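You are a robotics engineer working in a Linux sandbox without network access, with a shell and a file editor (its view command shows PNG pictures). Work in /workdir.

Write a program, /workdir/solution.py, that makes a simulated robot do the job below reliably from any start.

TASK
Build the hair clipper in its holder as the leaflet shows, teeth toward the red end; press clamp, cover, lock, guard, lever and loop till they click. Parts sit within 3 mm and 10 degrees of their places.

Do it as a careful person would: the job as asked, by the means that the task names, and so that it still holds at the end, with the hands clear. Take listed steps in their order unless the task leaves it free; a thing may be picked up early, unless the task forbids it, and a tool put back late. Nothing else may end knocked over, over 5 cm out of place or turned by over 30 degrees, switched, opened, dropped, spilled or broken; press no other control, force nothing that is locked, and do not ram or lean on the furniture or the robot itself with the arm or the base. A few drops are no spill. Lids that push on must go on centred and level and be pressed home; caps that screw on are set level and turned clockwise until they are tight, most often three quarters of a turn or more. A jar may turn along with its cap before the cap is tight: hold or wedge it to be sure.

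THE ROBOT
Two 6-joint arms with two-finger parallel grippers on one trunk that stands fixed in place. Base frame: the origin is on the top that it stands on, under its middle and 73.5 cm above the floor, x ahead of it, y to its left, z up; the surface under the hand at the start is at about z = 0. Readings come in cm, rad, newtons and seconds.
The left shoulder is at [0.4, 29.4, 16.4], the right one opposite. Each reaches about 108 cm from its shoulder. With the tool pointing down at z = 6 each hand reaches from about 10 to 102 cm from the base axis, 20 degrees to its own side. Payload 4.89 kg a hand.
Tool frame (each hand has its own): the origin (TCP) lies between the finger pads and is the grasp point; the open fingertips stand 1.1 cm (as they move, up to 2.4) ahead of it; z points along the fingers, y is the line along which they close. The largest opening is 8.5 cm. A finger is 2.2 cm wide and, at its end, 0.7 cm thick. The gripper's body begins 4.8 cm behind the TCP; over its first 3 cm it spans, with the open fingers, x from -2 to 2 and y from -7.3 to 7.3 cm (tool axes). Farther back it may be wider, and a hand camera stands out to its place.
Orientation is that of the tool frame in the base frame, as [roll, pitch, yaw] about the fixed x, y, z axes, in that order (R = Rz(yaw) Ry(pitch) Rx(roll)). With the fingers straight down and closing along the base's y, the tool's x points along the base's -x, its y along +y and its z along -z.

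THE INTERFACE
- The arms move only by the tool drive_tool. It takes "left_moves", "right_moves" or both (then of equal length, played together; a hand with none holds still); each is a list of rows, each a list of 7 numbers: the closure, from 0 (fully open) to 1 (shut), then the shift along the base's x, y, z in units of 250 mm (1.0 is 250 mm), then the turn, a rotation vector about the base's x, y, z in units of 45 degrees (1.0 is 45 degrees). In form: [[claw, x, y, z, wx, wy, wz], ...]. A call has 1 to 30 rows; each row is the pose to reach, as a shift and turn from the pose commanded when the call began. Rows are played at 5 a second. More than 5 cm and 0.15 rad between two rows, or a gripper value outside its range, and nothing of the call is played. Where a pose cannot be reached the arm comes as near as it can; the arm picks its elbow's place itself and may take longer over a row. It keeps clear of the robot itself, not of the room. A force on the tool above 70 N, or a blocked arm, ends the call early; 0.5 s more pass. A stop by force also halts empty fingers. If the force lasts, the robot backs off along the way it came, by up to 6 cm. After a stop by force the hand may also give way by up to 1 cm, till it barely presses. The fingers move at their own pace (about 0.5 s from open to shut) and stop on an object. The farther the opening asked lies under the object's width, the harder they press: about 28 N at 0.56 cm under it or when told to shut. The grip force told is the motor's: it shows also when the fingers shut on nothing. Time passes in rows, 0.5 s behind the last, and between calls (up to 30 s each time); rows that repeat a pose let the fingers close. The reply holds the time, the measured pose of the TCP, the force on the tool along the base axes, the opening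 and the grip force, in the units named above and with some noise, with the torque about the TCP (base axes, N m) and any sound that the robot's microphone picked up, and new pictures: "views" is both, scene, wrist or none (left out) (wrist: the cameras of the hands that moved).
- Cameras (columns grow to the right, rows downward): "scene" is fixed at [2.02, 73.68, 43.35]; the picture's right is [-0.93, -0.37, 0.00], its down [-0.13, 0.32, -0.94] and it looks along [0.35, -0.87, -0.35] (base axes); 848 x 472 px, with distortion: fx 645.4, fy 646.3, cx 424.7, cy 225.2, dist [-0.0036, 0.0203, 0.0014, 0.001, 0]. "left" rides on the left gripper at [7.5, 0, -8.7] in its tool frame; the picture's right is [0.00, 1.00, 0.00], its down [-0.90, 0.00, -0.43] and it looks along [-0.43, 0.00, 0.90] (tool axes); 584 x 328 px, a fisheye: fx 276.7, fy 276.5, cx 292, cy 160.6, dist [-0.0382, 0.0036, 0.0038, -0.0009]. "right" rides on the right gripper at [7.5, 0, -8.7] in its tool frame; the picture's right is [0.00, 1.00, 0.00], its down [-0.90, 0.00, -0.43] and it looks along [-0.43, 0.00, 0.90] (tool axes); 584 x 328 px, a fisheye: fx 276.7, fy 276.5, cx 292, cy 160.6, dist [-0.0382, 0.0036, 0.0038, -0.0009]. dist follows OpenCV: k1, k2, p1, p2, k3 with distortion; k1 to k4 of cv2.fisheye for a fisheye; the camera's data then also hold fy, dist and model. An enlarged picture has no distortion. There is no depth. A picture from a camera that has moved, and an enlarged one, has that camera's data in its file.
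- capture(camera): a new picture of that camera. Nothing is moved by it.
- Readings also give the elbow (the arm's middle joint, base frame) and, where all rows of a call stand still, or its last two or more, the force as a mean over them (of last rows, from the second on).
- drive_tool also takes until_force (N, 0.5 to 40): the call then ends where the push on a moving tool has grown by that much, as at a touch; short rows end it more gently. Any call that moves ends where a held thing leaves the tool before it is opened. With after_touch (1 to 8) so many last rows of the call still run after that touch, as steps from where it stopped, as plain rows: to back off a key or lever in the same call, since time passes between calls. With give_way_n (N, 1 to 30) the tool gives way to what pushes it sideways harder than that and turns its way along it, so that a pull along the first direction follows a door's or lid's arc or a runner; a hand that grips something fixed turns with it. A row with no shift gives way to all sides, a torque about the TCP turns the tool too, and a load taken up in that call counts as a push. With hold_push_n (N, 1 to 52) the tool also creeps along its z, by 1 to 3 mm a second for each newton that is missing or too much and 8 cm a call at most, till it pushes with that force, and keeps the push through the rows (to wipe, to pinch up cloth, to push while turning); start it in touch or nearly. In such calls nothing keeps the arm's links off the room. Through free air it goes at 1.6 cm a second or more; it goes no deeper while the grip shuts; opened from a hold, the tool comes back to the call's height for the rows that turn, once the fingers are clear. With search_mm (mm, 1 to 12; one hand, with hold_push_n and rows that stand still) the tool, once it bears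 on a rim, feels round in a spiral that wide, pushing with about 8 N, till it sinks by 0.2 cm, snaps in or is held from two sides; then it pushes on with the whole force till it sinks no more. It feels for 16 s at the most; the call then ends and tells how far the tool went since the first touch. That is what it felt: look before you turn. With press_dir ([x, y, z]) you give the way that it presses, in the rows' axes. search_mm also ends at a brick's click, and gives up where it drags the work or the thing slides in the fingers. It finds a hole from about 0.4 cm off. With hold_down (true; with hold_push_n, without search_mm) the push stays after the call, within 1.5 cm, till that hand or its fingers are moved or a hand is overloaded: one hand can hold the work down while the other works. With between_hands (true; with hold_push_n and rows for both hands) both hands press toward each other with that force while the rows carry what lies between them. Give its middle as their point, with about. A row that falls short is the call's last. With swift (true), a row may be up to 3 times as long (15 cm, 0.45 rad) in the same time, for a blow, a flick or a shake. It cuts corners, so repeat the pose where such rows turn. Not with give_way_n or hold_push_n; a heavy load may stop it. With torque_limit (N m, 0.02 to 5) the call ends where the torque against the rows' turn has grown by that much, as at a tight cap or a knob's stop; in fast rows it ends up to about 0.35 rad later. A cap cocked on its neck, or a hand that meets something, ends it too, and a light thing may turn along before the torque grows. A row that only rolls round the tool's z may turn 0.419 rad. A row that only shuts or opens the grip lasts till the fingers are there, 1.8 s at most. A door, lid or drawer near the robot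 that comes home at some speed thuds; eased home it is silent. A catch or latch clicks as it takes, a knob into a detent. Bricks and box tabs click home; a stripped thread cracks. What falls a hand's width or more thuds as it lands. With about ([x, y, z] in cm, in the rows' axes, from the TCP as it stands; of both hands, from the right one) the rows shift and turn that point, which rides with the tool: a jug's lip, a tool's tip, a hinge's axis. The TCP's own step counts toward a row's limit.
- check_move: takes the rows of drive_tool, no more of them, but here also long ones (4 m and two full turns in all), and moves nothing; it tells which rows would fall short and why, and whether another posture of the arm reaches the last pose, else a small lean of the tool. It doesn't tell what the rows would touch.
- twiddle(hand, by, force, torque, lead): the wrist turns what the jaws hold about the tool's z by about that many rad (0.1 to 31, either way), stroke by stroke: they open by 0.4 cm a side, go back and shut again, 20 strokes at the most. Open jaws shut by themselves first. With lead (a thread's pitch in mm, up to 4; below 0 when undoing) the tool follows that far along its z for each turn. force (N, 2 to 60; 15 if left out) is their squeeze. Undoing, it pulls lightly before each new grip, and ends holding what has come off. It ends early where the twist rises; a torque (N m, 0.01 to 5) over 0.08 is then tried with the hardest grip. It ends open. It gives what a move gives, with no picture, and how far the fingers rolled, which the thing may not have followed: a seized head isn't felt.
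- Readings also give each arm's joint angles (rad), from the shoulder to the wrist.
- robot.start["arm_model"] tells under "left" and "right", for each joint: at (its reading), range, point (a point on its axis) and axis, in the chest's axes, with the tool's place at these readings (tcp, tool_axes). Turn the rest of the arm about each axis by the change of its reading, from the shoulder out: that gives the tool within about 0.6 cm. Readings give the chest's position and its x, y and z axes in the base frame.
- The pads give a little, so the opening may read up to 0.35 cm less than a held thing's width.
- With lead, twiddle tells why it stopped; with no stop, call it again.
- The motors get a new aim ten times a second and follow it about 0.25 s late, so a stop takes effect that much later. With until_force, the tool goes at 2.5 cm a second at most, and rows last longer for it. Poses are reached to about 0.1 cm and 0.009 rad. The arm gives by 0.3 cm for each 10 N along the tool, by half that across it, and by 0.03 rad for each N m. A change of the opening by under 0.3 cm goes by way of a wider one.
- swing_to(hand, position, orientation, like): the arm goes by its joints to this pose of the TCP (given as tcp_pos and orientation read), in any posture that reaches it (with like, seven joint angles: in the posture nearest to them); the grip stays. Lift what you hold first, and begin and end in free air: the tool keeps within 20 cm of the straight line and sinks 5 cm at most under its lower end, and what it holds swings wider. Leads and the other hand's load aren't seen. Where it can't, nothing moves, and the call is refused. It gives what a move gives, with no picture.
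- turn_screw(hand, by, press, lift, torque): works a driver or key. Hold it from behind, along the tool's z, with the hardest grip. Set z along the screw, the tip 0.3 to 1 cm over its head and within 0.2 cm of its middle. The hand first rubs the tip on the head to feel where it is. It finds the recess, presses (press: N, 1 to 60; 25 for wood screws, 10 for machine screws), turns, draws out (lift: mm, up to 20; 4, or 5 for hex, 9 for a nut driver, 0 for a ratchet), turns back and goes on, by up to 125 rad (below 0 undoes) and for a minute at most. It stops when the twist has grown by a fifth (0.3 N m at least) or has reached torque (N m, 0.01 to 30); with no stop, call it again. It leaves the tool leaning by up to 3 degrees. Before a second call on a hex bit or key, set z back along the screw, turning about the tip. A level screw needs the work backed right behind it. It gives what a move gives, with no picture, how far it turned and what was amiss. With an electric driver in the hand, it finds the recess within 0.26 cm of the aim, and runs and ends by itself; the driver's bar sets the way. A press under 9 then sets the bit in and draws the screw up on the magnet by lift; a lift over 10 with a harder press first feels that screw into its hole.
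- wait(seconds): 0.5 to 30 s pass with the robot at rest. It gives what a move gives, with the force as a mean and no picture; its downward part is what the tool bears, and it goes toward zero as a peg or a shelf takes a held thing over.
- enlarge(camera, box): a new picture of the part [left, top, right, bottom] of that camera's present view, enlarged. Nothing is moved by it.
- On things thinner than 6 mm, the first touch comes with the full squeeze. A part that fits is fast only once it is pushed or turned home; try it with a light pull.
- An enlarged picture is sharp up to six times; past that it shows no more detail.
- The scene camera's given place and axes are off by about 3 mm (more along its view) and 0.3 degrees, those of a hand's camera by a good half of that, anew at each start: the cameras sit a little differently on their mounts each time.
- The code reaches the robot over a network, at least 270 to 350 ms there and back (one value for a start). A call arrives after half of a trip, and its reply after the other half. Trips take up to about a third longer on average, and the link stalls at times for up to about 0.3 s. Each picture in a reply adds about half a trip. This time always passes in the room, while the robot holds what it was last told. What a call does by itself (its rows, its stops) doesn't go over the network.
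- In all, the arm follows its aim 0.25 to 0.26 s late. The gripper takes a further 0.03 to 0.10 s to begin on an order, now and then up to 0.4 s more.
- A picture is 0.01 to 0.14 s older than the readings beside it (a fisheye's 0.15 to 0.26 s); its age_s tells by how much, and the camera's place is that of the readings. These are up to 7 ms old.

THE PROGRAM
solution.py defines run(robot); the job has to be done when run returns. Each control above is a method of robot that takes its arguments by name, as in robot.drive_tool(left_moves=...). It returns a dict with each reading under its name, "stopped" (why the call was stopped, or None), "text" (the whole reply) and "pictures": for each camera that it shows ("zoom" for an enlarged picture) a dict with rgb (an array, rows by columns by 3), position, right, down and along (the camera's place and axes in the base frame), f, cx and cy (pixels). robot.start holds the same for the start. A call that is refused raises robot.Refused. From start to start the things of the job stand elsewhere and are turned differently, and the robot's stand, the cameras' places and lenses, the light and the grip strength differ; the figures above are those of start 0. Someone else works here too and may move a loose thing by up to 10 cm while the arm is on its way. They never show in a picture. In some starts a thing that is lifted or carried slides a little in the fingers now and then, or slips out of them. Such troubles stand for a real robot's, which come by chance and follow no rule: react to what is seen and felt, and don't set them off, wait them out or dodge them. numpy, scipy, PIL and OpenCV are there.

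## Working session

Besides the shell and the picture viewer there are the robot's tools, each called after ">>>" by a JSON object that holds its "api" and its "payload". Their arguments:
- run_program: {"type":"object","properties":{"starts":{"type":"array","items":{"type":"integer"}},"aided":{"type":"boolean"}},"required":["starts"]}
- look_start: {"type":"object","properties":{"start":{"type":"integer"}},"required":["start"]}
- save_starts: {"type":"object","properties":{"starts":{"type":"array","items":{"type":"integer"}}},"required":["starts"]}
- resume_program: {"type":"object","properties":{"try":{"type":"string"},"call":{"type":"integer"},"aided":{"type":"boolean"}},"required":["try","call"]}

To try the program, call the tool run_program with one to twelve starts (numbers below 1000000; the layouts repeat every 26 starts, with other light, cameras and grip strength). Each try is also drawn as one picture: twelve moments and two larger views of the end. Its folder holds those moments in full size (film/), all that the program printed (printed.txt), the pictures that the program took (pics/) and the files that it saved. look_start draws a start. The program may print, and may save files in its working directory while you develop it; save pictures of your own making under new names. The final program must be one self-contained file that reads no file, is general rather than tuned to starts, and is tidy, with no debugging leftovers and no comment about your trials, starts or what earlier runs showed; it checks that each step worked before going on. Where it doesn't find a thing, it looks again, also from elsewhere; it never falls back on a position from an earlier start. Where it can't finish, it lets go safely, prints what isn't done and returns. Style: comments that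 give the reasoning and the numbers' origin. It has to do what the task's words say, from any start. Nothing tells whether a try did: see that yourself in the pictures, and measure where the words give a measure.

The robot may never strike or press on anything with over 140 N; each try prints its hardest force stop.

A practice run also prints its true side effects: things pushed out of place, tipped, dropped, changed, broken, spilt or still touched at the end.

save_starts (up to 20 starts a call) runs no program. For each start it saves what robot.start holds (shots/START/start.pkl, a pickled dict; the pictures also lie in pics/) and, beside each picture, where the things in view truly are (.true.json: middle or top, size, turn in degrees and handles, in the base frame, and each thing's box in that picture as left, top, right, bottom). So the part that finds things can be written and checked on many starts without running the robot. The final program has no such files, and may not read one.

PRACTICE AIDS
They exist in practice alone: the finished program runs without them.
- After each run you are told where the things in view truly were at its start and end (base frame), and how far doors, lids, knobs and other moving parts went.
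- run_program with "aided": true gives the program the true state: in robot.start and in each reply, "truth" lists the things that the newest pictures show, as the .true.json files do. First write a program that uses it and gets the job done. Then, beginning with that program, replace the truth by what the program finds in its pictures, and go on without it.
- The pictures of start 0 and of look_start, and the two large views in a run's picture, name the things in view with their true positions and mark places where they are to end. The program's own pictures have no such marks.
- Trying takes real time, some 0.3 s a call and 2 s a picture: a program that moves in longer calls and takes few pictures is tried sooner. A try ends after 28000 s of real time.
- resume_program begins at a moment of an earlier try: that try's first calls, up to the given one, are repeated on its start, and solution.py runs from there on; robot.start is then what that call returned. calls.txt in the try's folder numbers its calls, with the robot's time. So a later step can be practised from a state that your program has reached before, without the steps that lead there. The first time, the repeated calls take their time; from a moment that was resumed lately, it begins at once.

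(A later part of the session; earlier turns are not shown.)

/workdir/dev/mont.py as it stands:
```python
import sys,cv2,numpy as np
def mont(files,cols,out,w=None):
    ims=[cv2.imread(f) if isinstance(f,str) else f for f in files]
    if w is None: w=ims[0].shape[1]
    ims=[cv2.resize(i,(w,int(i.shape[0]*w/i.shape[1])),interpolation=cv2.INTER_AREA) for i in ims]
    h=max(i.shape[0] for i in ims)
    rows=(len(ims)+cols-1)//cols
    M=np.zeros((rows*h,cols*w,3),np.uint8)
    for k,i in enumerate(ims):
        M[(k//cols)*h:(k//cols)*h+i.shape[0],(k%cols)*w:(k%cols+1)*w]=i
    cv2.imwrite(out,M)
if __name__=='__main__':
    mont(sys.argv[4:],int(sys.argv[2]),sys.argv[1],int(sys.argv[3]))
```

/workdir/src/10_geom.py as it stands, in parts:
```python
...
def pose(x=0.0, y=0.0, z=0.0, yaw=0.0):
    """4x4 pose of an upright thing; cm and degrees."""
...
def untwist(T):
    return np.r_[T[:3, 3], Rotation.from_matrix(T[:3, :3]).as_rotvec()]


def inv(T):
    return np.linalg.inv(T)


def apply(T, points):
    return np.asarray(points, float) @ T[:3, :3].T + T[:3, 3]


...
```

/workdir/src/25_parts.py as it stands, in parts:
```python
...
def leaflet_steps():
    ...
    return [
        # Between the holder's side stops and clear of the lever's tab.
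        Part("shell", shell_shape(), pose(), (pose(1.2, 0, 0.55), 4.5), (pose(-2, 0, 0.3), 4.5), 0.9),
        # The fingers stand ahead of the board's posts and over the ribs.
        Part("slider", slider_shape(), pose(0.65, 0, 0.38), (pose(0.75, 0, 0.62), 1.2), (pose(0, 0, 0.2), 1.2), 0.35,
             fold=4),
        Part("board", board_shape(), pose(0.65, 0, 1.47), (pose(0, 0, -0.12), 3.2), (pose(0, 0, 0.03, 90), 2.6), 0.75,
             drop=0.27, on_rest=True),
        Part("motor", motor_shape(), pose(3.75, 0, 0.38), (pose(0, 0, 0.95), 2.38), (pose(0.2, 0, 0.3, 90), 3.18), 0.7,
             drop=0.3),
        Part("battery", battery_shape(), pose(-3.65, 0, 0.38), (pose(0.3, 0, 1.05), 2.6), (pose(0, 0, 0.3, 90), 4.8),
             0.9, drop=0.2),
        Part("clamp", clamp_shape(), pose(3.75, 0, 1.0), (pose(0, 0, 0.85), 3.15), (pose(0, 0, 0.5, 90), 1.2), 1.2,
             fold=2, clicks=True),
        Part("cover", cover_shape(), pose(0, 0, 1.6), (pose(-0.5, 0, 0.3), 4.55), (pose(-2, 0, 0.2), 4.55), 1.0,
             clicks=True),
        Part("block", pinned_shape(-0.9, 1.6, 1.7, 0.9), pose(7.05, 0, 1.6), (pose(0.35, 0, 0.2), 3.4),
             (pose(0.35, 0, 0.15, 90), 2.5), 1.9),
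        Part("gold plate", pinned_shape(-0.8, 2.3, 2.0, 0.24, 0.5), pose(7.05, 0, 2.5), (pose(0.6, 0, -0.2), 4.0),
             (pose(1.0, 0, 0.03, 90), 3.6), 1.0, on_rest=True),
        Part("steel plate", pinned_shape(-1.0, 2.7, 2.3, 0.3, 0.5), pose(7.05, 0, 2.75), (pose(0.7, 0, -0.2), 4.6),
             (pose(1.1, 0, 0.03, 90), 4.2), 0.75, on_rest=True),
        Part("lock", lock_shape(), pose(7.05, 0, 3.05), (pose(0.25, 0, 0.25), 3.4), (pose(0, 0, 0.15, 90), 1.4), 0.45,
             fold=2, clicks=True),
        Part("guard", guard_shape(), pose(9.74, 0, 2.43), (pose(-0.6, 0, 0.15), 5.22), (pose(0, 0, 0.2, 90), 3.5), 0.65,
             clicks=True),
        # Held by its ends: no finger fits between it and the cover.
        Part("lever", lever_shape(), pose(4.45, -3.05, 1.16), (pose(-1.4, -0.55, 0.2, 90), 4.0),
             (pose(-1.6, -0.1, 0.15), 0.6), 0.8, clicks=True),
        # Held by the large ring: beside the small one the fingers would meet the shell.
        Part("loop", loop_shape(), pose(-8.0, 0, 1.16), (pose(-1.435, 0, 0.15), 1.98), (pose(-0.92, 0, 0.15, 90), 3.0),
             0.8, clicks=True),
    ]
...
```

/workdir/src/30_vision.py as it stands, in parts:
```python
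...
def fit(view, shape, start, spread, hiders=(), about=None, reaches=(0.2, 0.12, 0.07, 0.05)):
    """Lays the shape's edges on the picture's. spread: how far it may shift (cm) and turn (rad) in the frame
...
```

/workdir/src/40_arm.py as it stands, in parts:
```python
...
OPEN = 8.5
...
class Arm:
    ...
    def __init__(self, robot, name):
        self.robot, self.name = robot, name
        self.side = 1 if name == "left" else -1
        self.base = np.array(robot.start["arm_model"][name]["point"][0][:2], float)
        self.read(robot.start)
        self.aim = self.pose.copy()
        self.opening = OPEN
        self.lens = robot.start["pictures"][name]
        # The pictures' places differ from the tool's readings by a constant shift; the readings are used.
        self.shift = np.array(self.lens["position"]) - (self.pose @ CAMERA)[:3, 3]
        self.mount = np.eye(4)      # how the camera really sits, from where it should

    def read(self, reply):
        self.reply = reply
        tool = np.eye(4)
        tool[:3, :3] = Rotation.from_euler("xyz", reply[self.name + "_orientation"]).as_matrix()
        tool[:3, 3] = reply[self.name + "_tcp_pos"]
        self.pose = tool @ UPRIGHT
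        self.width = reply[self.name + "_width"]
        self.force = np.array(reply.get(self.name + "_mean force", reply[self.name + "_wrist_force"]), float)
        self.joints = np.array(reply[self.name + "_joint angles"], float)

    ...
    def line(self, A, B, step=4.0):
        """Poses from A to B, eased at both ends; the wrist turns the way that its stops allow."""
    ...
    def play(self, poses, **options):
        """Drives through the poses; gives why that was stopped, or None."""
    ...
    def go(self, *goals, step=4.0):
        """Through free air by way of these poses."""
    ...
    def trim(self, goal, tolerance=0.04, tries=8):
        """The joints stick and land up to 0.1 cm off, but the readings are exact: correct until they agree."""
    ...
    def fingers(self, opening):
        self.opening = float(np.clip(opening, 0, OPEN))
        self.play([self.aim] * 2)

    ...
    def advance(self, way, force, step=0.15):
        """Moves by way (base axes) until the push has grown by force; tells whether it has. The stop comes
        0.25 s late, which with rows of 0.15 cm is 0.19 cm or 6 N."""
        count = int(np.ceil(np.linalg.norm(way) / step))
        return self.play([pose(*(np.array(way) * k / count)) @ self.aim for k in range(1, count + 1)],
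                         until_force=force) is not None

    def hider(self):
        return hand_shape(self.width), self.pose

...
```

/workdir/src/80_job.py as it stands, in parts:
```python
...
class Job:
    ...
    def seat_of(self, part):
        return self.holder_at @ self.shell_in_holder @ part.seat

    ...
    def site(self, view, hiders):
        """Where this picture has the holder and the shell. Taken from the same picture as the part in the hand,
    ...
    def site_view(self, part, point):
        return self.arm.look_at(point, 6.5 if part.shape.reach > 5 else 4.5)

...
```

```bash
cd /workdir && sed 's/stopped in row \([0-9]*\) ([a-z]* hand)/r\1/; s/ drive_tool\]/]/' runs/014_start0/printed.txt | cut -c1-230 | head -190
```

```text
  mount right [-0.056  0.058  0.052  0.635 -3.924  0.712] holder [35.018 -9.501 -0.002] -89.89252071092544
  mount left [ 0.03   0.084 -0.162  2.751  1.031  1.567] holder [35.006 -9.526 -0.006] -90.08627448718893
== shell t 56 call 20 cpu 3
  grasp ('left', False, 0, 0) w 4.56 [ 0.042  0.01  -0.003  0.002 -0.004 -0.002]
  held change [-0.013 -0.023  0.     0.    -0.    -0.001] q 0.73
  site change [ 0.022 -0.011 -0.   ] [ 0.022 -0.011 -0.   ]
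    above off [-0.009 -0.026  1.086] F [-0.5 -0.2 -0.3] w 4.56
      [87] r7: TOUCH [0.9, 1.0, 0.5] 4.56
    touch off [0.051 0.054 0.546] F [0.9 1.  0.5] w 4.56
      [94] the left tool went since the first touch: [-0.11, 0.11, -0.27] r3: it sank and bears again, or is held from two sides; the commanded pose is now the measured one [0.1, -1.2, -0.2] 4.56
    search off [-0.099 -0.056 -0.024] F [-0.15  1.39  6.49] w 4.56
    open off [-0.099 -0.056 -0.024] F [ 0.1  -0.21  0.11] w 5.07
  seated [-0.007 -0.     0.    -0.    -0.004  0.   ] 0.7722766444711565 shell [-1.326 -0.049  0.003]
  truth in seat [-0.02 -0.06 -0.04] yaw -0 tilt 0 [3.0, 6.5]
== slider t 98 call 42 cpu 7
  grasp ('left', False, 0, 0) w 1.21 [ 0.079  0.022 -0.035  0.004 -0.005  0.003]
  held change [-0.02   0.013  0.     0.    -0.     0.002] q 0.65
  site change [0.005 0.011 0.   ] [0.016 0.01  0.   ]
    above off [-0.022  0.005  0.536] F [-0.2 -0.8 -0.1] w 1.21
      [126] r4: TOUCH [-0.6, -0.3, 0.1] 1.21
    touch off [-0.082  0.095  0.296] F [-0.6 -0.3  0.1] w 1.21
      [135] the left tool went since the first touch: [0.12, -0.26, -0.3] r3: it sank and bears again, or is held from two sides; the commanded pose is now the measured one [-1.1, -0.9, 1.7] 1.21
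    search off [ 0.208  0.204 -0.024] F [ 0.09 -0.72  7.55] w 1.21
    open off [ 0.208  0.194 -0.034] F [-0.19  0.09 -0.06] w 1.77
  seated [ 0.017  0.049  0.    -0.002  0.    -0.005] 0.7783930199803661 shell [-1.193  0.037  0.001]
  truth in seat [0.02 0.06 0.02] yaw -90 tilt 0 [3.4, 5.2]
== board t 140 call 63 cpu 8
  grasp ('left', False, 0, 0) w 3.22 [-0.031  0.028  0.052 -0.002  0.     0.008]
  held change [ 0.028 -0.014 -0.     0.     0.     0.001] q 0.65
  site change [ 0.044  0.019 -0.   ] [0.027 0.028 0.   ]
    above off [-0.013  0.015  0.996] F [-0.5  0.5 -0.4] w 3.22
      [165] r7: TOUCH [-0.2, 0.6, 0.6] 3.22
    touch off [-0.073  0.015  0.286] F [-0.2  0.6  0.6] w 3.22
    open off [-0.073  0.015  0.276] F [-0.17  0.13  0.03] w 3.84
  seated [ 0.017  0.024  0.     0.001  0.011 -0.002] 0.6730378507812621 shell [-1.239  0.03   0.   ]
  truth in seat [-0.04  0.06  0.01] yaw 0 tilt 3 [4.4, 5.6]
== motor t 169 call 84 cpu 9
  grasp ('left', False, 0, 0) w 2.28 [ 0.015 -0.016 -0.027  0.003 -0.004 -0.005]
  held change [-0.091  0.021 -0.     0.    -0.    -0.002] q 0.56
  site change [0.031 0.01  0.   ] [ 0.011  0.012 -0.   ]
    above off [0.002 0.    0.926] F [-0.2  0.1 -0.3] w 2.25
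      [196] r3: TOUCH [-0.5, -0.3, -0.2] 2.25
    touch off [0.012 0.01  0.876] F [-0.5 -0.3 -0.2] w 2.25
      [202] the left tool went since the first touch: [0.1, 0.2, -0.44] r3: the held thing left the tool; the commanded pose is now the measured one [0.3, 0.5, 4.1] 2.0
    search off [-0.178  0.14   0.396] F [0.08 1.27 6.87] w 2.0
    open off [-0.168  0.13   0.386] F [0.27 0.07 0.69] w 2.97
  seated [-0.008  0.101  0.    -0.002 -0.017  0.009] 0.7045899537812473 shell [-1.231  0.049  0.001]
  truth in seat [-0.04  0.14  0.03] yaw 0 tilt 0 [3.4, 5.2]
== battery t 206 call 107 cpu 10
  grasp ('left', False, 0, 0) w 2.59 [0.008 0.043 0.041 0.002 0.003 0.005]
  held change [ 0.033  0.026  0.    -0.    -0.     0.005] q 0.69
  site change [-0.004  0.013 -0.   ] [ 0.008  0.022 -0.   ]
    above off [-0.001  0.036  1.146] F [-0.4 -0.3 -0.4] w 2.59
      [252] r5: TOUCH [-0.7, 1.0, 0.2] 2.59
    touch off [-0.051 -0.054  0.636] F [-0.7  1.   0.2] w 2.59
      [261] the left tool went since the first touch: [0.07, -0.16, -0.48] r3: it sank and bears again, or is held from two sides; the commanded pose is now the measured one [-0.5, 1.2, 2.0] 2.59
    search off [0.119 0.046 0.136] F [-1.09 -0.88  7.01] w 2.59
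    open off [0.139 0.026 0.146] F [-0.97  0.45  3.34] w 3.18
  seated [ 0.012 -0.039  0.     0.001  0.001  0.003] 0.7985129810559706 shell [-1.179  0.04  -0.011]
  truth in seat [-0.1  -0.09  0.07] yaw 1 tilt 0 [3.4, 5.3]
== clamp t 265 call 137 cpu 11
  grasp ('left', False, 0, 0) w 3.17 [ 0.058  0.038  0.047 -0.002  0.002 -0.   ]
  held change [-0.04  -0.038 -0.     0.    -0.    -0.005] q 0.68
  site change [ 0.007 -0.012 -0.   ] [-0.038 -0.016 -0.003]
    above off [ 0.006 -0.039  1.376] F [-0.5 -0.1  0.6] w 3.17
      [302] heard: snap r11: TOUCH [0.7, 1.2, -0.3] 3.17
    touch off [-0.034 -0.01   0.096] F [ 0.7  1.2 -0.3] w 3.17
      [303] r5: TOUCH [0.4, -0.5, -0.2] 3.17
    press 8 off [-0.034 -0.01   0.096] F [ 0.4 -0.5 -0.2] w 3.17
      [306] r6: TOUCH [-0.5, 0.6, 1.3] 3.17
    press 14 off [-0.044 -0.01   0.086] F [-0.5  0.6  1.3] w 3.17
      [308] r10: TOUCH [-0.3, -1.0, 1.4] 3.17
    press 20 off [-0.034 -0.01   0.076] F [-0.3 -1.   1.4] w 3.17
      [312] r16: TOUCH [0.3, 0.9, -0.5] 3.17
    press 28 off [ 0.036  0.001 -0.144] F [ 0.3  0.9 -0.5] w 3.17
      [318] the left tool went since the first touch: [-0.01, 0.12, 0.0] r3: it sank and bears again, or is held from two sides; the commanded pose is now the measured one [-0.5, 0.4, 1.6] 3.17
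    search off [-0.094 -0.001 -0.174] F [-0.43  0.39  8.4 ] w 3.17
  held change [0.118 0.038 0.    0.    0.    0.005] q 0.67
  site change [-0.003  0.009  0.   ] [-0.064 -0.002  0.   ]
    above off [-0.019  0.002  1.466] F [-0.1  0.4 -1.5] w 3.17
      [330] r12: TOUCH [0.9, -1.8, -1.3] 3.17
    touch off [0.041 0.002 0.066] F [ 0.9 -1.8 -1.3] w 3.17
      [332] r6: TOUCH [-0.2, -1.8, 0.1] 3.17
    press 8 off [ 0.071  0.003 -0.044] F [-0.2 -1.8  0.1] w 3.17
      [334] r8: TOUCH [1.3, -3.5, -0.3] 3.17
    press 14 off [ 0.071  0.003 -0.044] F [ 1.3 -3.5 -0.3] w 3.17
      [337] r11: TOUCH [0.7, -2.3, -2.0] 3.17
    press 20 off [ 0.071  0.013 -0.164] F [ 0.7 -2.3 -2. ] w 3.17
      [341] r14: TOUCH [-0.5, -0.2, 0.9] 3.17
    press 28 off [ 0.081  0.023 -0.174] F [-0.5 -0.2  0.9] w 3.17
      [346] the left tool went since the first touch: [0.14, -0.13, 0.03] r3: it sank and bears again, or is held from two sides; the commanded pose is now the measured one [-0.8, 1.0, 1.0] 3.17
    search off [ 0.19   0.124 -0.154] F [-0.67 -0.23  6.81] w 3.17
  held change [-0.007  0.009 -0.    -0.    -0.     0.002] q 0.67
  site change [-0.003  0.038  0.   ] [-0.01  -0.005 -0.001]
    above off [-0.01   0.017  1.426] F [-0.3  0.4 -1.6] w 3.17
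      [359] r12: TOUCH [0.0, -0.7, -0.5] 3.17
    touch off [0.02  0.028 0.026] F [ 0.  -0.7 -0.5] w 3.17
      [361] r6: TOUCH [0.1, -0.4, 1.4] 3.17
    press 8 off [ 0.05   0.038 -0.184] F [ 0.1 -0.4  1.4] w 3.17
      [364] r8: TOUCH [-0.3, 0.5, 0.9] 3.17
    press 14 off [ 0.041 -0.002 -0.184] F [-0.3  0.5  0.9] w 3.17
      [367] r11: TOUCH [0.8, -1.1, 0.9] 3.17
    press 20 off [ 0.031 -0.002 -0.184] F [ 0.8 -1.1  0.9] w 3.17
      [370] r14: TOUCH [-0.2, -0.8, 1.0] 3.17
    press 28 off [ 0.     0.007 -0.194] F [-0.2 -0.8  1. ] w 3.17
      [376] the left tool went since the first touch: [0.1, -0.11, 0.01] r3: it sank and bears again, or is held from two sides; the commanded pose is now the measured one [-0.6, 1.0, 1.4] 3.17
    search off [ 0.119  0.129 -0.164] F [-0.64  0.93  7.13] w 3.17
    open off [ 0.141 -0.041  2.726] F [ 0.06 -0.03  0.02] w 3.76
  seated [ 0.005  0.008  0.     0.002 -0.009  0.003] 0.8062914168844456 shell [-1.322 -0.009  0.004]
  truth in seat [-0.05 -0.01 -0.  ] yaw 180 tilt 0 [4.0, 5.6]
== cover t 382 call 195 cpu 12
  grasp ('left', False, 0, 0) w 4.54 [-0.055  0.03  -0.015  0.004 -0.002 -0.003]
  held change [-0.014  0.021 -0.     0.     0.    -0.012] q 0.49
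  site change [ 0.038  0.008 -0.   ] [-0.008  0.003  0.001]
    above off [ 0.029 -0.002  1.306] F [-1.  -0.9  4.8] w 4.54
      [411] r5: TOUCH [0.7, 0.2, 0.0] 4.54
    touch off [-0.06   0.109  0.676] F [0.7 0.2 0. ] w 4.54
      [414] heard: snap r9: TOUCH [-0.7, -2.6, -0.7] 4.54
    press 8 off [0.009 0.048 0.246] F [-0.7 -2.6 -0.7] w 4.54
      [416] r8: TOUCH [-0.6, -1.7, 0.7] 4.54
    press 14 off [-0.001  0.058  0.206] F [-0.6 -1.7  0.7] w 4.54
      [419] r10: TOUCH [-0.2, -0.3, 1.5] 4.54
    press 20 off [-0.011  0.058  0.206] F [-0.2 -0.3  1.5] w 4.54
      [423] r14: TOUCH [-0.7, -0.6, 1.9] 4.54
    press 28 off [-0.01   0.078  0.196] F [-0.7 -0.6  1.9] w 4.54
      [440] the left tool went since the first touch: [-0.15, -0.13, -0.03] [7.7, 5.4, 4.6] 4.54
    search off [ 0.129 -0.042  0.146] F [0.08 0.25 7.33] w 4.54
  held change [-0.042 -0.047 -0.    -0.     0.     0.014] q 0.80
  site change [0.049 0.027 0.   ] [0.072 0.019 0.001]
    above off [-0.032  0.     1.256] F [ 0.   1.3 -1. ] w 4.54
      [448] r6: TOUCH [-0.5, 0.6, -1.1] 4.54
    touch off [0.008 0.03  0.696] F [-0.5  0.6 -1.1] w 4.54
      [451] r10: TOUCH [0.8, 0.1, -0.5] 4.54
    press 8 off [-0.022 -0.02   0.146] F [ 0.8  0.1 -0.5] w 4.54
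      [453] r6: TOUCH [-1.4, 0.6, 0.8] 4.54
    press 14 off [-0.022  0.     0.146] F [-1.4  0.6  0.8] w 4.54
      [456] r10: TOUCH [-0.9, -0.3, 1.0] 4.54
    press 20 off [-0.022 -0.03   0.136] F [-0.9 -0.3  1. ] w 4.54
      [459] r13: TOUCH [-1.2, 1.4, 1.6] 4.54
    press 28 off [-0.032 -0.03   0.126] F [-1.2  1.4  1.6] w 4.54
      [466] the left tool went since the first touch: [-0.03, 0.1, 0.0] r3: it sank and bears again, or is held from two sides; the commanded pose is now the measured one [0.0, -0.3, 0.8] 4.54
    search off [-0.123 -0.059  0.126] F [ 0.15 -0.04  6.58] w 4.54
  held change [-0.023  0.     0.    -0.    -0.    -0.002] q 0.72
  site change [-0.024 -0.001 -0.001] [-0.078 -0.009 -0.   ]
    above off [-0.025  0.02   1.196] F [-1.  -0.1 -1.2] w 4.54
      [472] r7: TOUCH [0.8, 0.6, -1.7] 4.54
    touch off [-0.095 -0.05   0.586] F [ 0.8  0.6 -1.7] w 4.54
      [474] r6: TOUCH [0.3, -1.4, 0.3] 4.54
    press 8 off [0.025 0.04  0.336] F [ 0.3 -1.4  0.3] w 4.54
      [477] r7: TOUCH [0.8, -2.1, 0.3] 4.54
    press 14 off [-0.005  0.01   0.346] F [ 0.8 -2.1  0.3] w 4.54
      [479] r8: TOUCH [-0.2, -0.8, 0.6] 4.54
    press 20 off [-0.005  0.02   0.116] F [-0.2 -0.8  0.6] w 4.54
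      [483] r14: TOUCH [-0.3, 0.5, -0.2] 4.54
    press 28 off [-0.005  0.02   0.106] F [-0.3  0.5 -0.2] w 4.54
      [489] the left tool went since the first touch: [0.07, -0.12, 0.02] r3: it sank and bears again, or is held from two sides; the commanded pose is now the measured one [-0.6, 1.4, 1.6] 4.54
    search off [0.095 0.07  0.126] F [-0.58 -0.25  6.46] w 4.54
    open off [0.015 0.03  2.436] F [ 0.04  0.18 -0.19] w 5.16
  seated [ 0.027  0.067  0.     0.002 -0.009 -0.   ] 0.6995177801333875 shell [-1.328 -0.039  0.005]
  truth in seat [-0.04  0.03  0.03] yaw -0 tilt 0 [4.6, 6.6]
== block t 494 call 246 cpu 14
  grasp ('left', False, 0, 0) w 3.39 [-0.08   0.006  0.063 -0.001 -0.    -0.001]
  held change [ 0.042 -0.012 -0.    -0.    -0.    -0.002] q 0.82
  site change [ 0.014  0.005 -0.   ] [-0.002  0.016 -0.001]
    above off [-0.025  0.005  2.156] F [ 0.1 -0.4  0.2] w 3.39
      [522] r16: TOUCH [0.8, 0.2, -0.6] 3.39
    touch off [ 0.005 -0.025 -0.004] F [ 0.8  0.2 -0.6] w 3.39
    open off [ 0.005 -0.025 -0.004] F [-0.11 -0.04  0.43] w 4.06
  seated [-0.019 -0.016  0.     0.001  0.016  0.003] 0.6744523595003302 shell [-1.336 -0.022  0.003]
  truth in seat [-0.09  0.    0.06] yaw -0 tilt 0 [4.6, 5.5]
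== gold plate t 526 call 268 cpu 15
  grasp ('left', False, 0, 0) w 4.0 [-0.011  0.031  0.026  0.     0.004 -0.005]
  held change [ 0.033 -0.013 -0.    -0.     0.     0.002] q 0.78
  site change [ 0.013  0.005 -0.   ] [ 0.013  0.013 -0.001]
    above off [-0.022 -0.011  1.256] F [-0.6  0.1 -1.3] w 4.0
      [558] r10: TOUCH [-0.2, 0.4, 0.1] 4.0
    touch off [ 0.048 -0.071  0.006] F [-0.2  0.4  0.1] w 4.0
    open off [ 0.037 -0.081 -0.004] F [0.11 0.21 0.06] w 4.66
  seated [ 0.02  -0.044  0.    -0.004  0.002  0.004] 0.7987797218315602 shell [-1.342 -0.037  0.001]
  truth in seat [-0.03 -0.07 -0.01] yaw 0 tilt 0 [5.5, 5.8]
== steel plate t 562 call 294 cpu 16
  grasp ('left', False, 0, 0) w 4.58 [ 0.022 -0.008 -0.015 -0.002 -0.002  0.007]
  held change [ 0.008  0.003  0.     0.    -0.     0.004] q 0.73
  site change [ 0.014  0.004 -0.   ] [ 0.016  0.01  -0.   ]
    above off [ 0.016 -0.03   0.966] F [ 0.1 -0.5 -0.1] w 4.58
      [589] r4: TOUCH [-0.1, -0.3, -0.5] 4.58
    touch off [-0.084 -0.08   0.696] F [-0.1 -0.3 -0.5] w 4.58
      [592] the left tool went since the first touch: [0.02, -0.09, -0.73] r3: it sank and bears again, or is held from two sides; the commanded pose is now the measured one [-0.6, -0.7, 0.9] 4.58
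    search off [ 0.026 -0.04  -0.044] F [-0.98  0.21  4.99] w 4.58
    open off [ 0.026 -0.04  -0.054] F [-0.5  -0.33 -0.03] w 5.25
```

```bash
cd /workdir && sed 's/stopped in row \([0-9]*\) ([a-z]* hand)/r\1/; s/ drive_tool\]/]/; s/the commanded pose is now the measured one//; s/the left tool went since the first touch/went/' runs/014_start0/printed.txt | cut -c1-200 | sed -n '191,330p' | grep -v "r[0-9]*: TOUCH" | head -100;  grep -n "heard" runs/014_start0/printed.txt | cut -c1-100; ls runs/014_start0/*.jpg | tail -32 | xargs -n1 basename | tr '\n' ' '
```

```text
  seated [-0.012 -0.039  0.    -0.005  0.001 -0.007] 0.7849156436831892 shell [-1.334 -0.024  0.   ]
  truth in seat [-0.04 -0.08  0.01] yaw 0 tilt 0 [5.7, 6.0]
== lock t 596 call 318 cpu 17
  grasp ('left', False, 180, 15) w 3.43 [ 0.001 -0.017 -0.063 -0.001 -0.001  0.002]
  grasp ('left', False, 0, 0) w 3.4 [-0.107 -0.057  0.013  0.008  0.003 -0.   ]
  held change [ 0.031 -0.012  0.     0.     0.     0.   ] q 0.64
  site change [ 0.009  0.021 -0.   ] [ 0.006  0.018 -0.001]
    above off [ 0.023 -0.005  0.656] F [ 0.4 -0.3  0.4] w 3.4
    touch off [ 0.003 -0.085  0.306] F [ 0.5 -1.6  0.3] w 3.4
    press 8 off [ 0.063 -0.085  0.056] F [-0.1 -0.9  0.8] w 3.4
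    press 14 off [ 0.073 -0.085  0.056] F [ 0.6 -0.6 -0.7] w 3.4
    press 20 off [ 0.063 -0.065  0.056] F [ 0.6 -3.7  1.1] w 3.4
    press 28 off [ 0.063 -0.055  0.056] F [ 0.4 -3.3  2.2] w 3.4
      [672] went: [0.1, -0.17, 0.01] r3: it sank and bears again, or is held from two sides;  [-1.6, 0.5, 2.8] 3.4
    search off [0.213 0.035 0.066] F [-0.62 -0.46  8.1 ] w 3.4
  held change [-0.099  0.002  0.     0.    -0.     0.001] q 0.65
  site change [0.    0.012 0.   ] [ 0.012 -0.003 -0.001]
    above off [-0.002  0.006  0.696] F [-0.3 -0.1 -1.9] w 3.4
    touch off [0.048 0.016 0.086] F [-1.6 -1.3 -1. ] w 3.4
    press 8 off [0.048 0.026 0.066] F [-0.9 -0.7 -2.5] w 3.4
    press 14 off [ 0.038 -0.014  0.066] F [-0.8  0.5 -1.9] w 3.4
    press 20 off [ 0.028 -0.014  0.056] F [-0.1  0.  -0.4] w 3.4
    press 28 off [ 0.028 -0.004  0.056] F [-1.3 -0.8 -0.1] w 3.4
      [705] went: [-0.12, 0.09, 0.01] r3: it sank and bears again, or is held from two sides;  [-0.4, -0.3, 0.3] 3.4
    search off [-0.072 -0.154  0.066] F [-1.7   0.54  5.92] w 3.4
  held change [ 0.079  0.005 -0.    -0.     0.     0.002] q 0.64
  site change [-0.003  0.004 -0.   ] [-0.003 -0.02  -0.001]
    above off [-0.028 -0.007  0.676] F [ 0.3 -0.1 -1.6] w 3.4
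    touch off [ 0.032 -0.037  0.416] F [-0.5 -1.2 -2.4] w 3.4
    press 8 off [ 0.102 -0.067  0.186] F [ 0.3 -4.2  0.3] w 3.4
    press 14 off [ 0.052 -0.087  0.106] F [ 1.8 -5.2 -1.1] w 3.4
    press 20 off [ 0.032 -0.087  0.056] F [-0.2 -0.5 -0.1] w 3.4
    press 28 off [ 0.022 -0.087  0.056] F [ 0.  -2.7 -1. ] w 3.4
      [729] went: [0.14, -0.19, 0.02] r3: it sank and bears again, or is held from two sides;  [0.6, 0.2, -1.9] 3.4
    search off [0.212 0.083 0.076] F [-0.29 -0.65  6.01] w 3.4
    open off [ 0.002 -0.007  2.006] F [ 0.07  0.18 -0.52] w 4.02
  seated [ 0.091  0.009  0.    -0.001 -0.013  0.007] 0.8380635259163384 shell [-1.347 -0.044 -0.001]
  truth in seat [0.07 0.05 0.07] yaw 1 tilt 0 [6.1, 7.1]
== guard t 734 call 381 cpu 20
  grasp ('left', False, 0, 0) w 5.29 [-0.025  0.016 -0.011 -0.002 -0.003 -0.004]
  held change [ 0.066 -0.034 -0.     0.    -0.     0.   ] q 0.66
  site change [0.014 0.003 0.   ] [0.014 0.002 0.   ]
    above off [0.032 0.011 0.866] F [ 0.8  0.7 -0.9] w 5.29
    touch off [0.041 0.021 0.866] F [ 0.4  0.4 -0.2] w 5.29
    press 8 off [0.052 0.011 0.566] F [-0.2  0.   0.3] w 5.29
    press 14 off [0.072 0.001 0.566] F [ 0.2 -0.2  1.9] w 5.29
    press 20 off [0.101 0.031 0.536] F [ 0.9 -0.3  0.7] w 5.29
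      [778] heard: pop, snap [-3.9, -1.7, 24.0] 5.29
    press 28 off [ 0.221  0.051 -0.224] F [-3.9 -1.7 24. ] w 5.29
      [795] went: [-0.02, -0.09, -0.02] [-4.4, 3.3, 8.7] 5.29
    search off [ 0.301  0.051 -0.244] F [-1.14  0.02  8.31] w 5.29
  held change [ 0.009  0.041  0.     0.    -0.     0.006] q 0.55
  site change [-0.006  0.01   0.   ] [-0.006  0.01   0.   ]
    above off [ 0.011 -0.02   0.946] F [-0.1  0.1 -1.6] w 5.31
    touch off [ 0.031 -0.09   0.436] F [-0.9 -0.3 -1.2] w 5.31
    press 8 off [ 0.061 -0.08  -0.204] F [ 0.  -0.6 -0.9] w 5.31
    press 14 off [ 0.031 -0.04  -0.224] F [-2.2 -1.1  0.5] w 5.31
    press 20 off [-0.019 -0.06  -0.274] F [-0.9 -0.8 -0.9] w 5.31
    press 28 off [ 0.181  0.03  -1.224] F [-2.8 -3.4 18. ] w 5.28
      [835] went: [-0.04, -0.14, 0.0] [-9.1, 3.8, 6.3] 5.28
    search off [ 0.321  0.001 -1.254] F [ 0.96 -0.13  6.04] w 5.28
  held change [ 0.147  0.005 -0.    -0.     0.     0.001] q 0.28
  site change [0.001 0.008 0.   ] [0.001 0.008 0.   ]
    above off [-0.019 -0.033  0.916] F [ 0.3  0.  -2.9] w 5.28
    touch off [-0.039 -0.073 -0.184] F [-0.7  0.4 -1.4] w 5.28
    press 8 off [ 0.021 -0.033 -1.184] F [ 0.   1.9 -2.2] w 5.28
    press 14 off [ 0.021 -0.023 -1.194] F [-0.1  0.   0.9] w 5.28
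    press 20 off [ 0.061 -0.023 -1.504] F [-0.3 -0.4 -1.1] w 5.28
    press 28 off [ 0.181  0.027 -2.444] F [ 1.4 -4.6 14.9] w 5.28
      [866] went: [0.08, 0.08, 0.02] r3: it sank and bears again, or is held from two sides;  [-1.1, -0.2, -1.1] 5.28
    search off [ 0.1    0.107 -2.394] F [-0.34 -0.76  6.6 ] w 5.28
    open off [0.011 0.057 2.146] F [ 0.05  0.09 -0.38] w 5.79
  seated [-0.029  0.014  0.    -0.006  0.001  0.008] 0.14478171411082494 shell [-1.347 -0.044 -0.001]
  truth in seat [-1.78  0.15 -0.16] yaw 1 tilt 3 [5.1, 7.0]
== lever t 872 call 435 cpu 22
  grasp ('left', False, 0, 0) w 4.0 [ 0.017  0.04   0.023  0.003  0.002 -0.002]
  held change [ 0.025  0.16   0.    -0.     0.     0.01 ] q 0.71
  site change [0.004 0.036 0.001] [0.002 0.019 0.   ]
    above off [-0.01   0.004  1.036] F [0.4 0.4 0. ] w 4.0
    touch off [-0.061  0.034  0.866] F [0.7 0.8 1.8] w 4.0
    press 8 off [ 0.01  -0.036  0.346] F [-1.4 -0.3  2. ] w 4.0
    press 14 off [-0.001  0.074 -1.214] F [0.7 2.2 4.5] w 4.0
    press 20 off [ 0.029  0.074 -1.314] F [-0.7 -0.3  0.9] w 4.0
    press 28 off [ 0.04   0.024 -1.314] F [-0.4  0.8  1.5] w 4.0
      [919] went: [0.08, 0.69, 0.0] [-6.3, 8.0, 9.9] 4.0
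    search off [-0.641  0.123 -1.324] F [-1.57  0.92  8.  ] w 4.0
  held change [-0.013  0.049  0.     0.     0.     0.007] q 0.75
  site change [-0.011  0.046  0.001] [-0.01   0.041  0.001]
    above off [0.043 0.001 1.066] F [0.5 0.5 0.3] w 4.0
    touch off [ 0.063  0.101 -0.194] F [-0.2  0.4 -1.3] w 4.0
    press 8 off [ 0.063  0.101 -1.324] F [-0.4 -1.1 -0.3] w 4.0
    press 14 off [ 0.063  0.091 -1.324] F [-0.2  0.4  1.2] w 4.0
    press 20 off [ 0.113  0.061 -1.314] F [-0.1 -0.3  1.5] w 4.0
    press 28 off [ 0.093  0.061 -1.314] F [-1.2  0.7  2. ] w 4.0
      [953] went: [-0.15, 0.86, 0.0] [-4.8, -2.3, 8.2] 4.0
    search off [-0.756 -0.081 -1.344] F [-1.1   0.67  7.87] w 4.0
  held change [-0.001 -0.001  0.     0.     0.     0.004] q 0.73
  site change [-0.012  0.035  0.001] [-0.018  0.068  0.002]
    above off [-0.004  0.021  1.056] F [-0.3 -0.4  1.1] w 4.0
    touch off [-0.024  0.011 -0.284] F [-0.4  0.4  1.3] w 4.0
66:      [302 drive_tool] heard: snap stopped in row 11 (left hand): TOUCH [0.7, 1.2, -0.3] 3.17
118:      [414 drive_tool] heard: snap stopped in row 9 (left hand): TOUCH [-0.7, -2.6, -0.7] 4.54
202:      [658 drive_tool] heard: snap stopped in row 8 (left hand): TOUCH [-0.1, -0.9, 0.8] 3.4
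258:      [778 drive_tool] heard: pop, snap [-3.9, -1.7, 24.0] 5.29
059_steel-plate_grasp.jpg 060_steel-plate_grasp.jpg 061_steel-plate_insert.jpg 062_steel-plate_check.jpg 063_lock_recognise.jpg 064_lock_grasp.jpg 065_lock_grasp.jpg 066_lock_recognise.jpg 067_lock_grasp.jpg 068_lock_grasp.jpg 069_lock_insert.jpg 070_lock_insert.jpg 071_lock_insert.jpg 072_lock_check.jpg 073_guard_recognise.jpg 074_guard_grasp.jpg 075_guard_grasp.jpg 076_guard_insert.jpg 077_guard_insert.jpg 078_guard_insert.jpg 079_guard_check.jpg 080_lever_recognise.jpg 081_lever_grasp.jpg 082_lever_grasp.jpg 083_lever_insert.jpg 084_lever_insert.jpg 085_lever_insert.jpg 086_lever_check.jpg 087_loop_recognise.jpg 088_loop_grasp.jpg 089_loop_grasp.jpg 090_loop_insert.jpg 
```

```bash
cd /workdir && R=runs/014_start0; python3 dev/mont.py v/a.png 3 600 $R/072*.jpg $R/075*.jpg $R/076*.jpg $R/077*.jpg $R/083*.jpg $R/084*.jpg; R=runs/005_start0; python3 dev/mont.py v/b.png 3 600 $R/panel10.png $R/panel11.png $R/panel12.png $R/panel13.png $R/panel14.png $R/panel15.png
```

```text
(no output)
```

View /workdir/v/a.png

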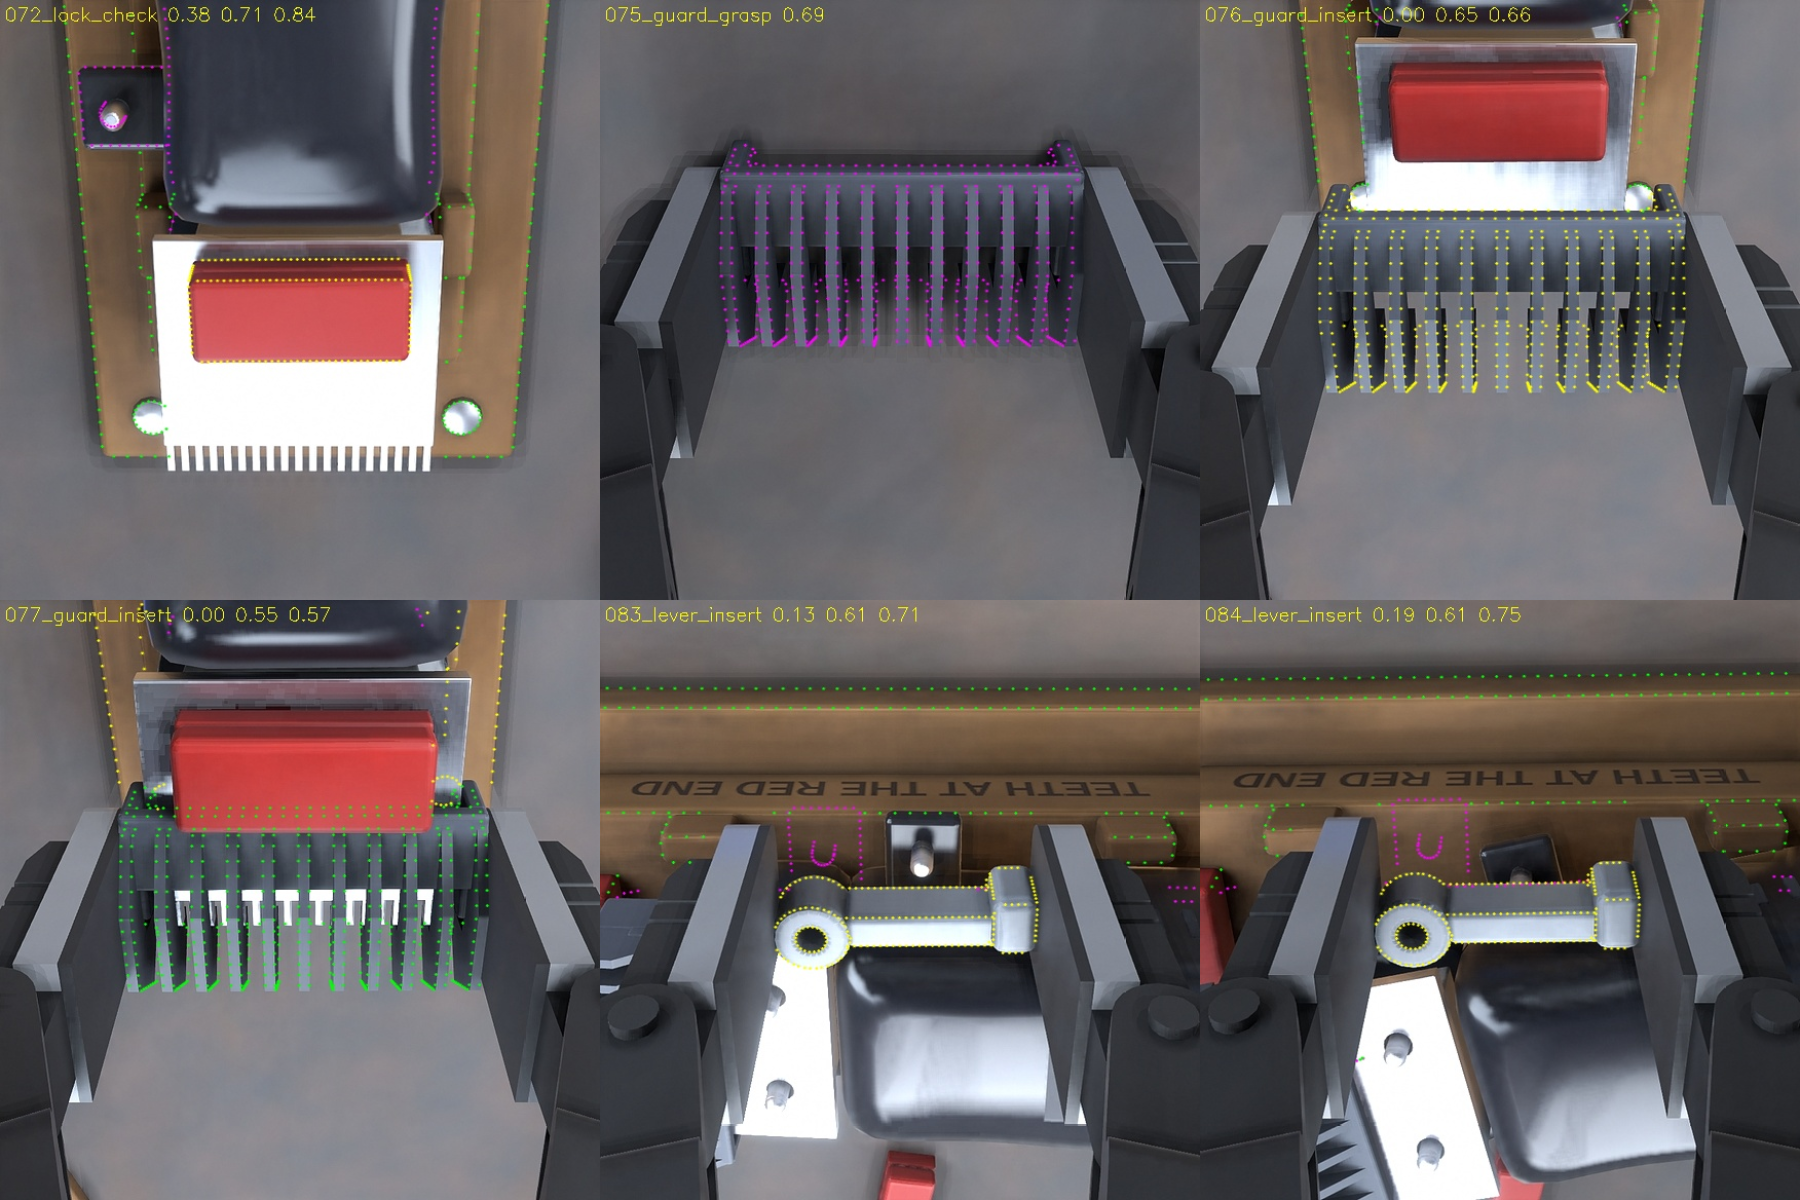

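View /workdir/v/b.png

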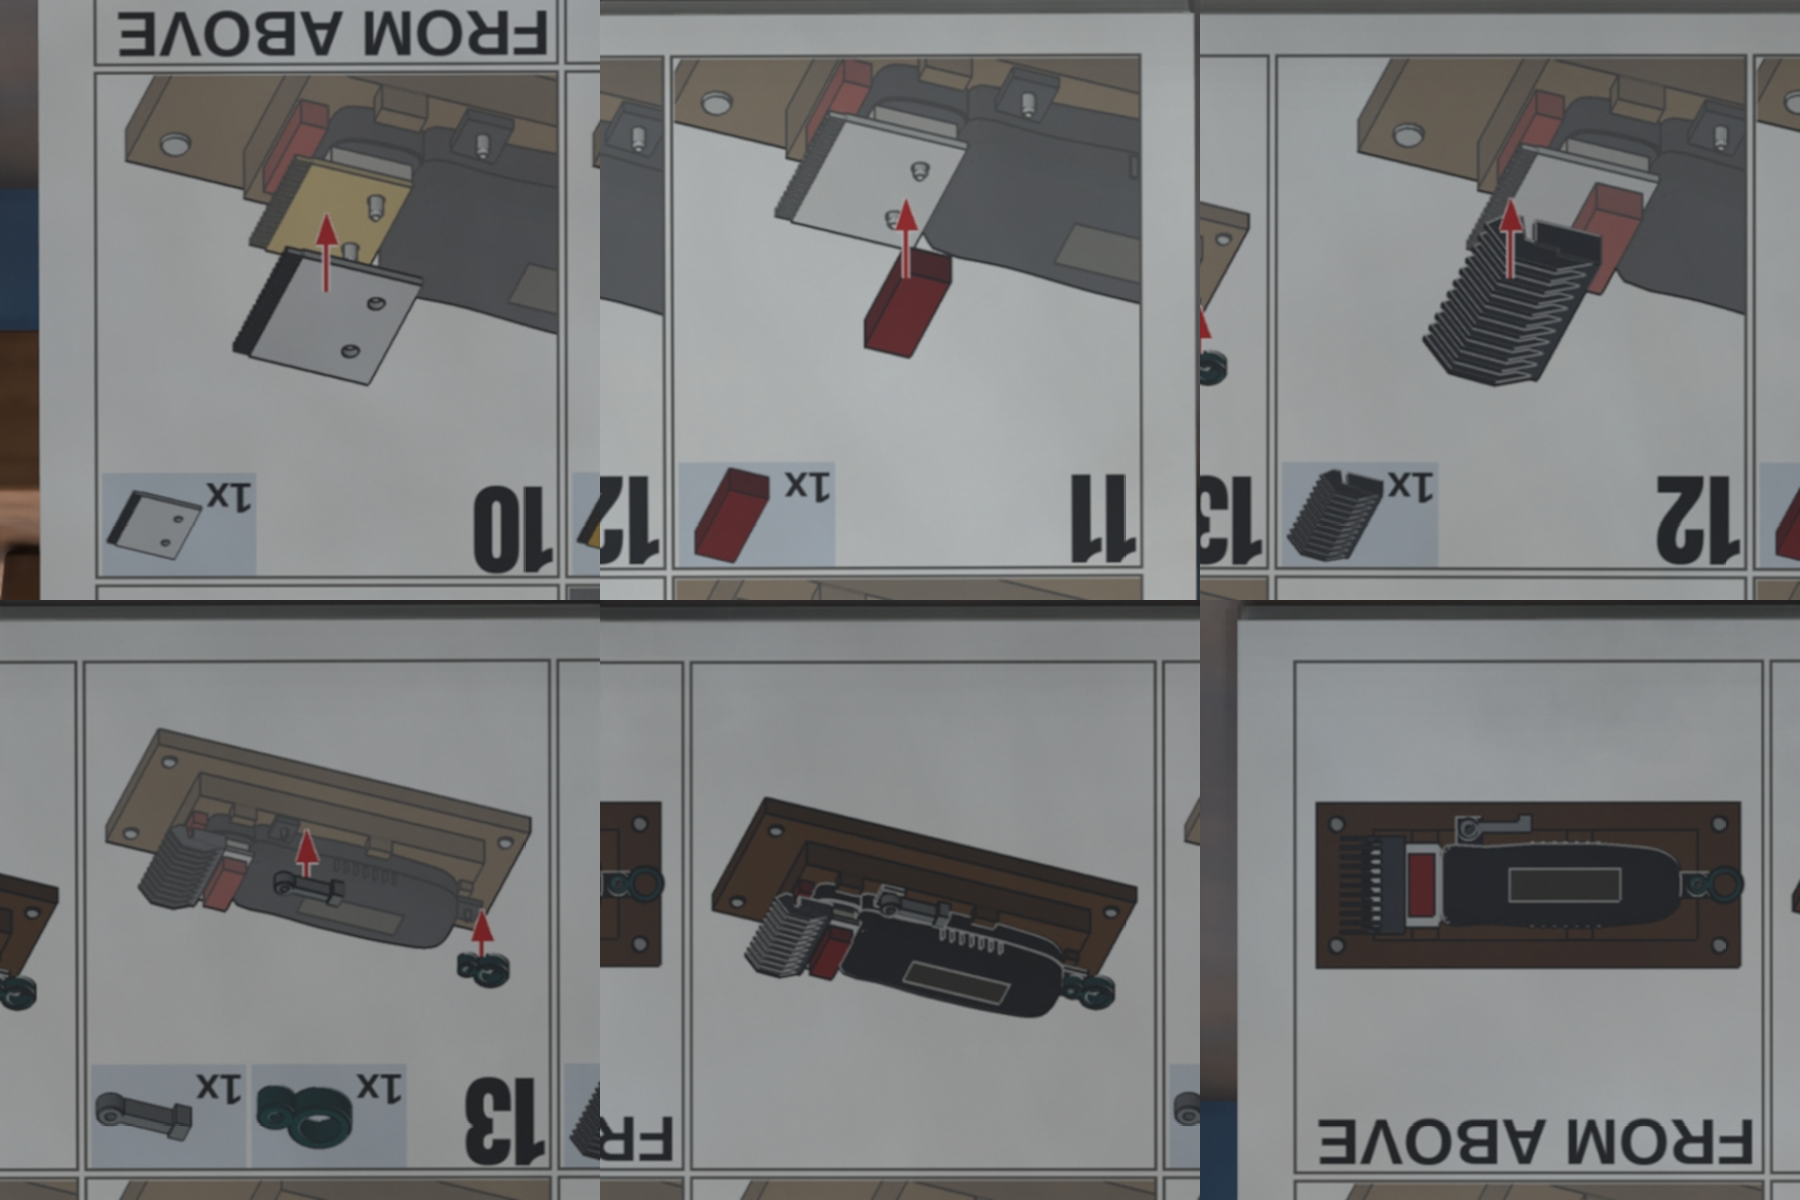

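```bash
cd /workdir && python3 - <<'E'
p='/workdir/src/40_arm.py'; s=open(p).read()
s=s.replace('''        self.read(robot.start)
        self.aim''','''        self.heard = ""
        self.read(robot.start)
        self.aim''')
s=s.replace('''        self.reply = reply
''','''        self.reply = reply
        self.heard += " ".join(line for line in reply["text"].splitlines() if line.startswith("heard"))
''')
open(p,'w').write(s)
p='/workdir/src/25_parts.py'; s=open(p).read()
s=s.replace("(pose(-0.6, 0, 0.15), 5.22)","(pose(-0.6, 0, 0.15), 5.28)").replace("(pose(0, 0, 0.95), 2.38)","(pose(0, 0, 0.7), 2.38)").replace("drop=0.3)","drop=0.53)")
open(p,'w').write(s)
E
cat > dev/exp1.py <<'E'
def insert(self,part,hold,held):
    arm=self.arm; arm.heard=''
    for attempt in range(3):
        view=self.site_view(part,apply(arm.pose@held,part.shape.middle)-[0,0,1])
        T,q=fit(view,part.shape,arm.pose@held,[.1,.1,0,0,0,.02],[arm.hider()]); print('  held change',untwist(inv(held)@inv(arm.pose)@T),'q %.2f'%q); held=inv(arm.pose)@T
        H,S=self.site(view,[arm.hider(),(part.shape,T)]); print('  site change',untwist(inv(self.holder_at)@H)[[0,1,5]],untwist(inv(self.seat_of(self.parts[0]))@S)[[0,1,5]])
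        if part.name=='guard':
            m=self.parts[9]; M,q=fit(view,m.shape,S@m.seat,[.05,.1,0,0,0,.02],[arm.hider(),(part.shape,T),(self.parts[10].shape,S@self.parts[10].seat)]); print('  plate',untwist(inv(S@m.seat)@M),q); S=M@inv(m.seat)
        goal=S@part.seat@inv(held); above=pose(z=part.entry+.3)@goal
        def say(tag): print('   ',tag,'off',(inv(S)[:3,:3]@(arm.pose-goal)[:3,3]),'F',arm.force,'w',arm.width); return arm.pose[2,3]-goal[2,3]
        home=lambda: 'snap' in arm.heard if part.clicks else gap<part.drop+.15
        arm.go(above); arm.trim(above); say('above')
        arm.advance([0,0,-part.entry-.6],5 if part.clicks else 3); gap=say('touch')
        if not home() and gap>part.drop+.15:
            arm.play([arm.aim]*3,hold_push_n=8,search_mm=2); arm.aim=arm.pose.copy(); gap=say('search')
        for f in(9,14):
            if part.clicks and not home(): arm.advance([0,0,-1.0],f,.1); gap=say('press %d'%f)
        if home(): break
        arm.go(pose(z=part.entry+1.5)@goal)
    arm.fingers(hold.width+.6); say('open')
    arm.go(pose(z=2)@arm.aim); arm.opening=OPEN; arm.go(pose(z=2.5)@arm.aim)
Job.insert=insert
E
./mk hooks aid exp1 "D['resume']='/workdir/runs/014_start0/state_guard.pkl'"; sed -n '380,382p' runs/014_start0/calls.txt
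```

```text
380 734.5 s drive_tool
381 734.8 s enlarge
382 742.1 s drive_tool
```

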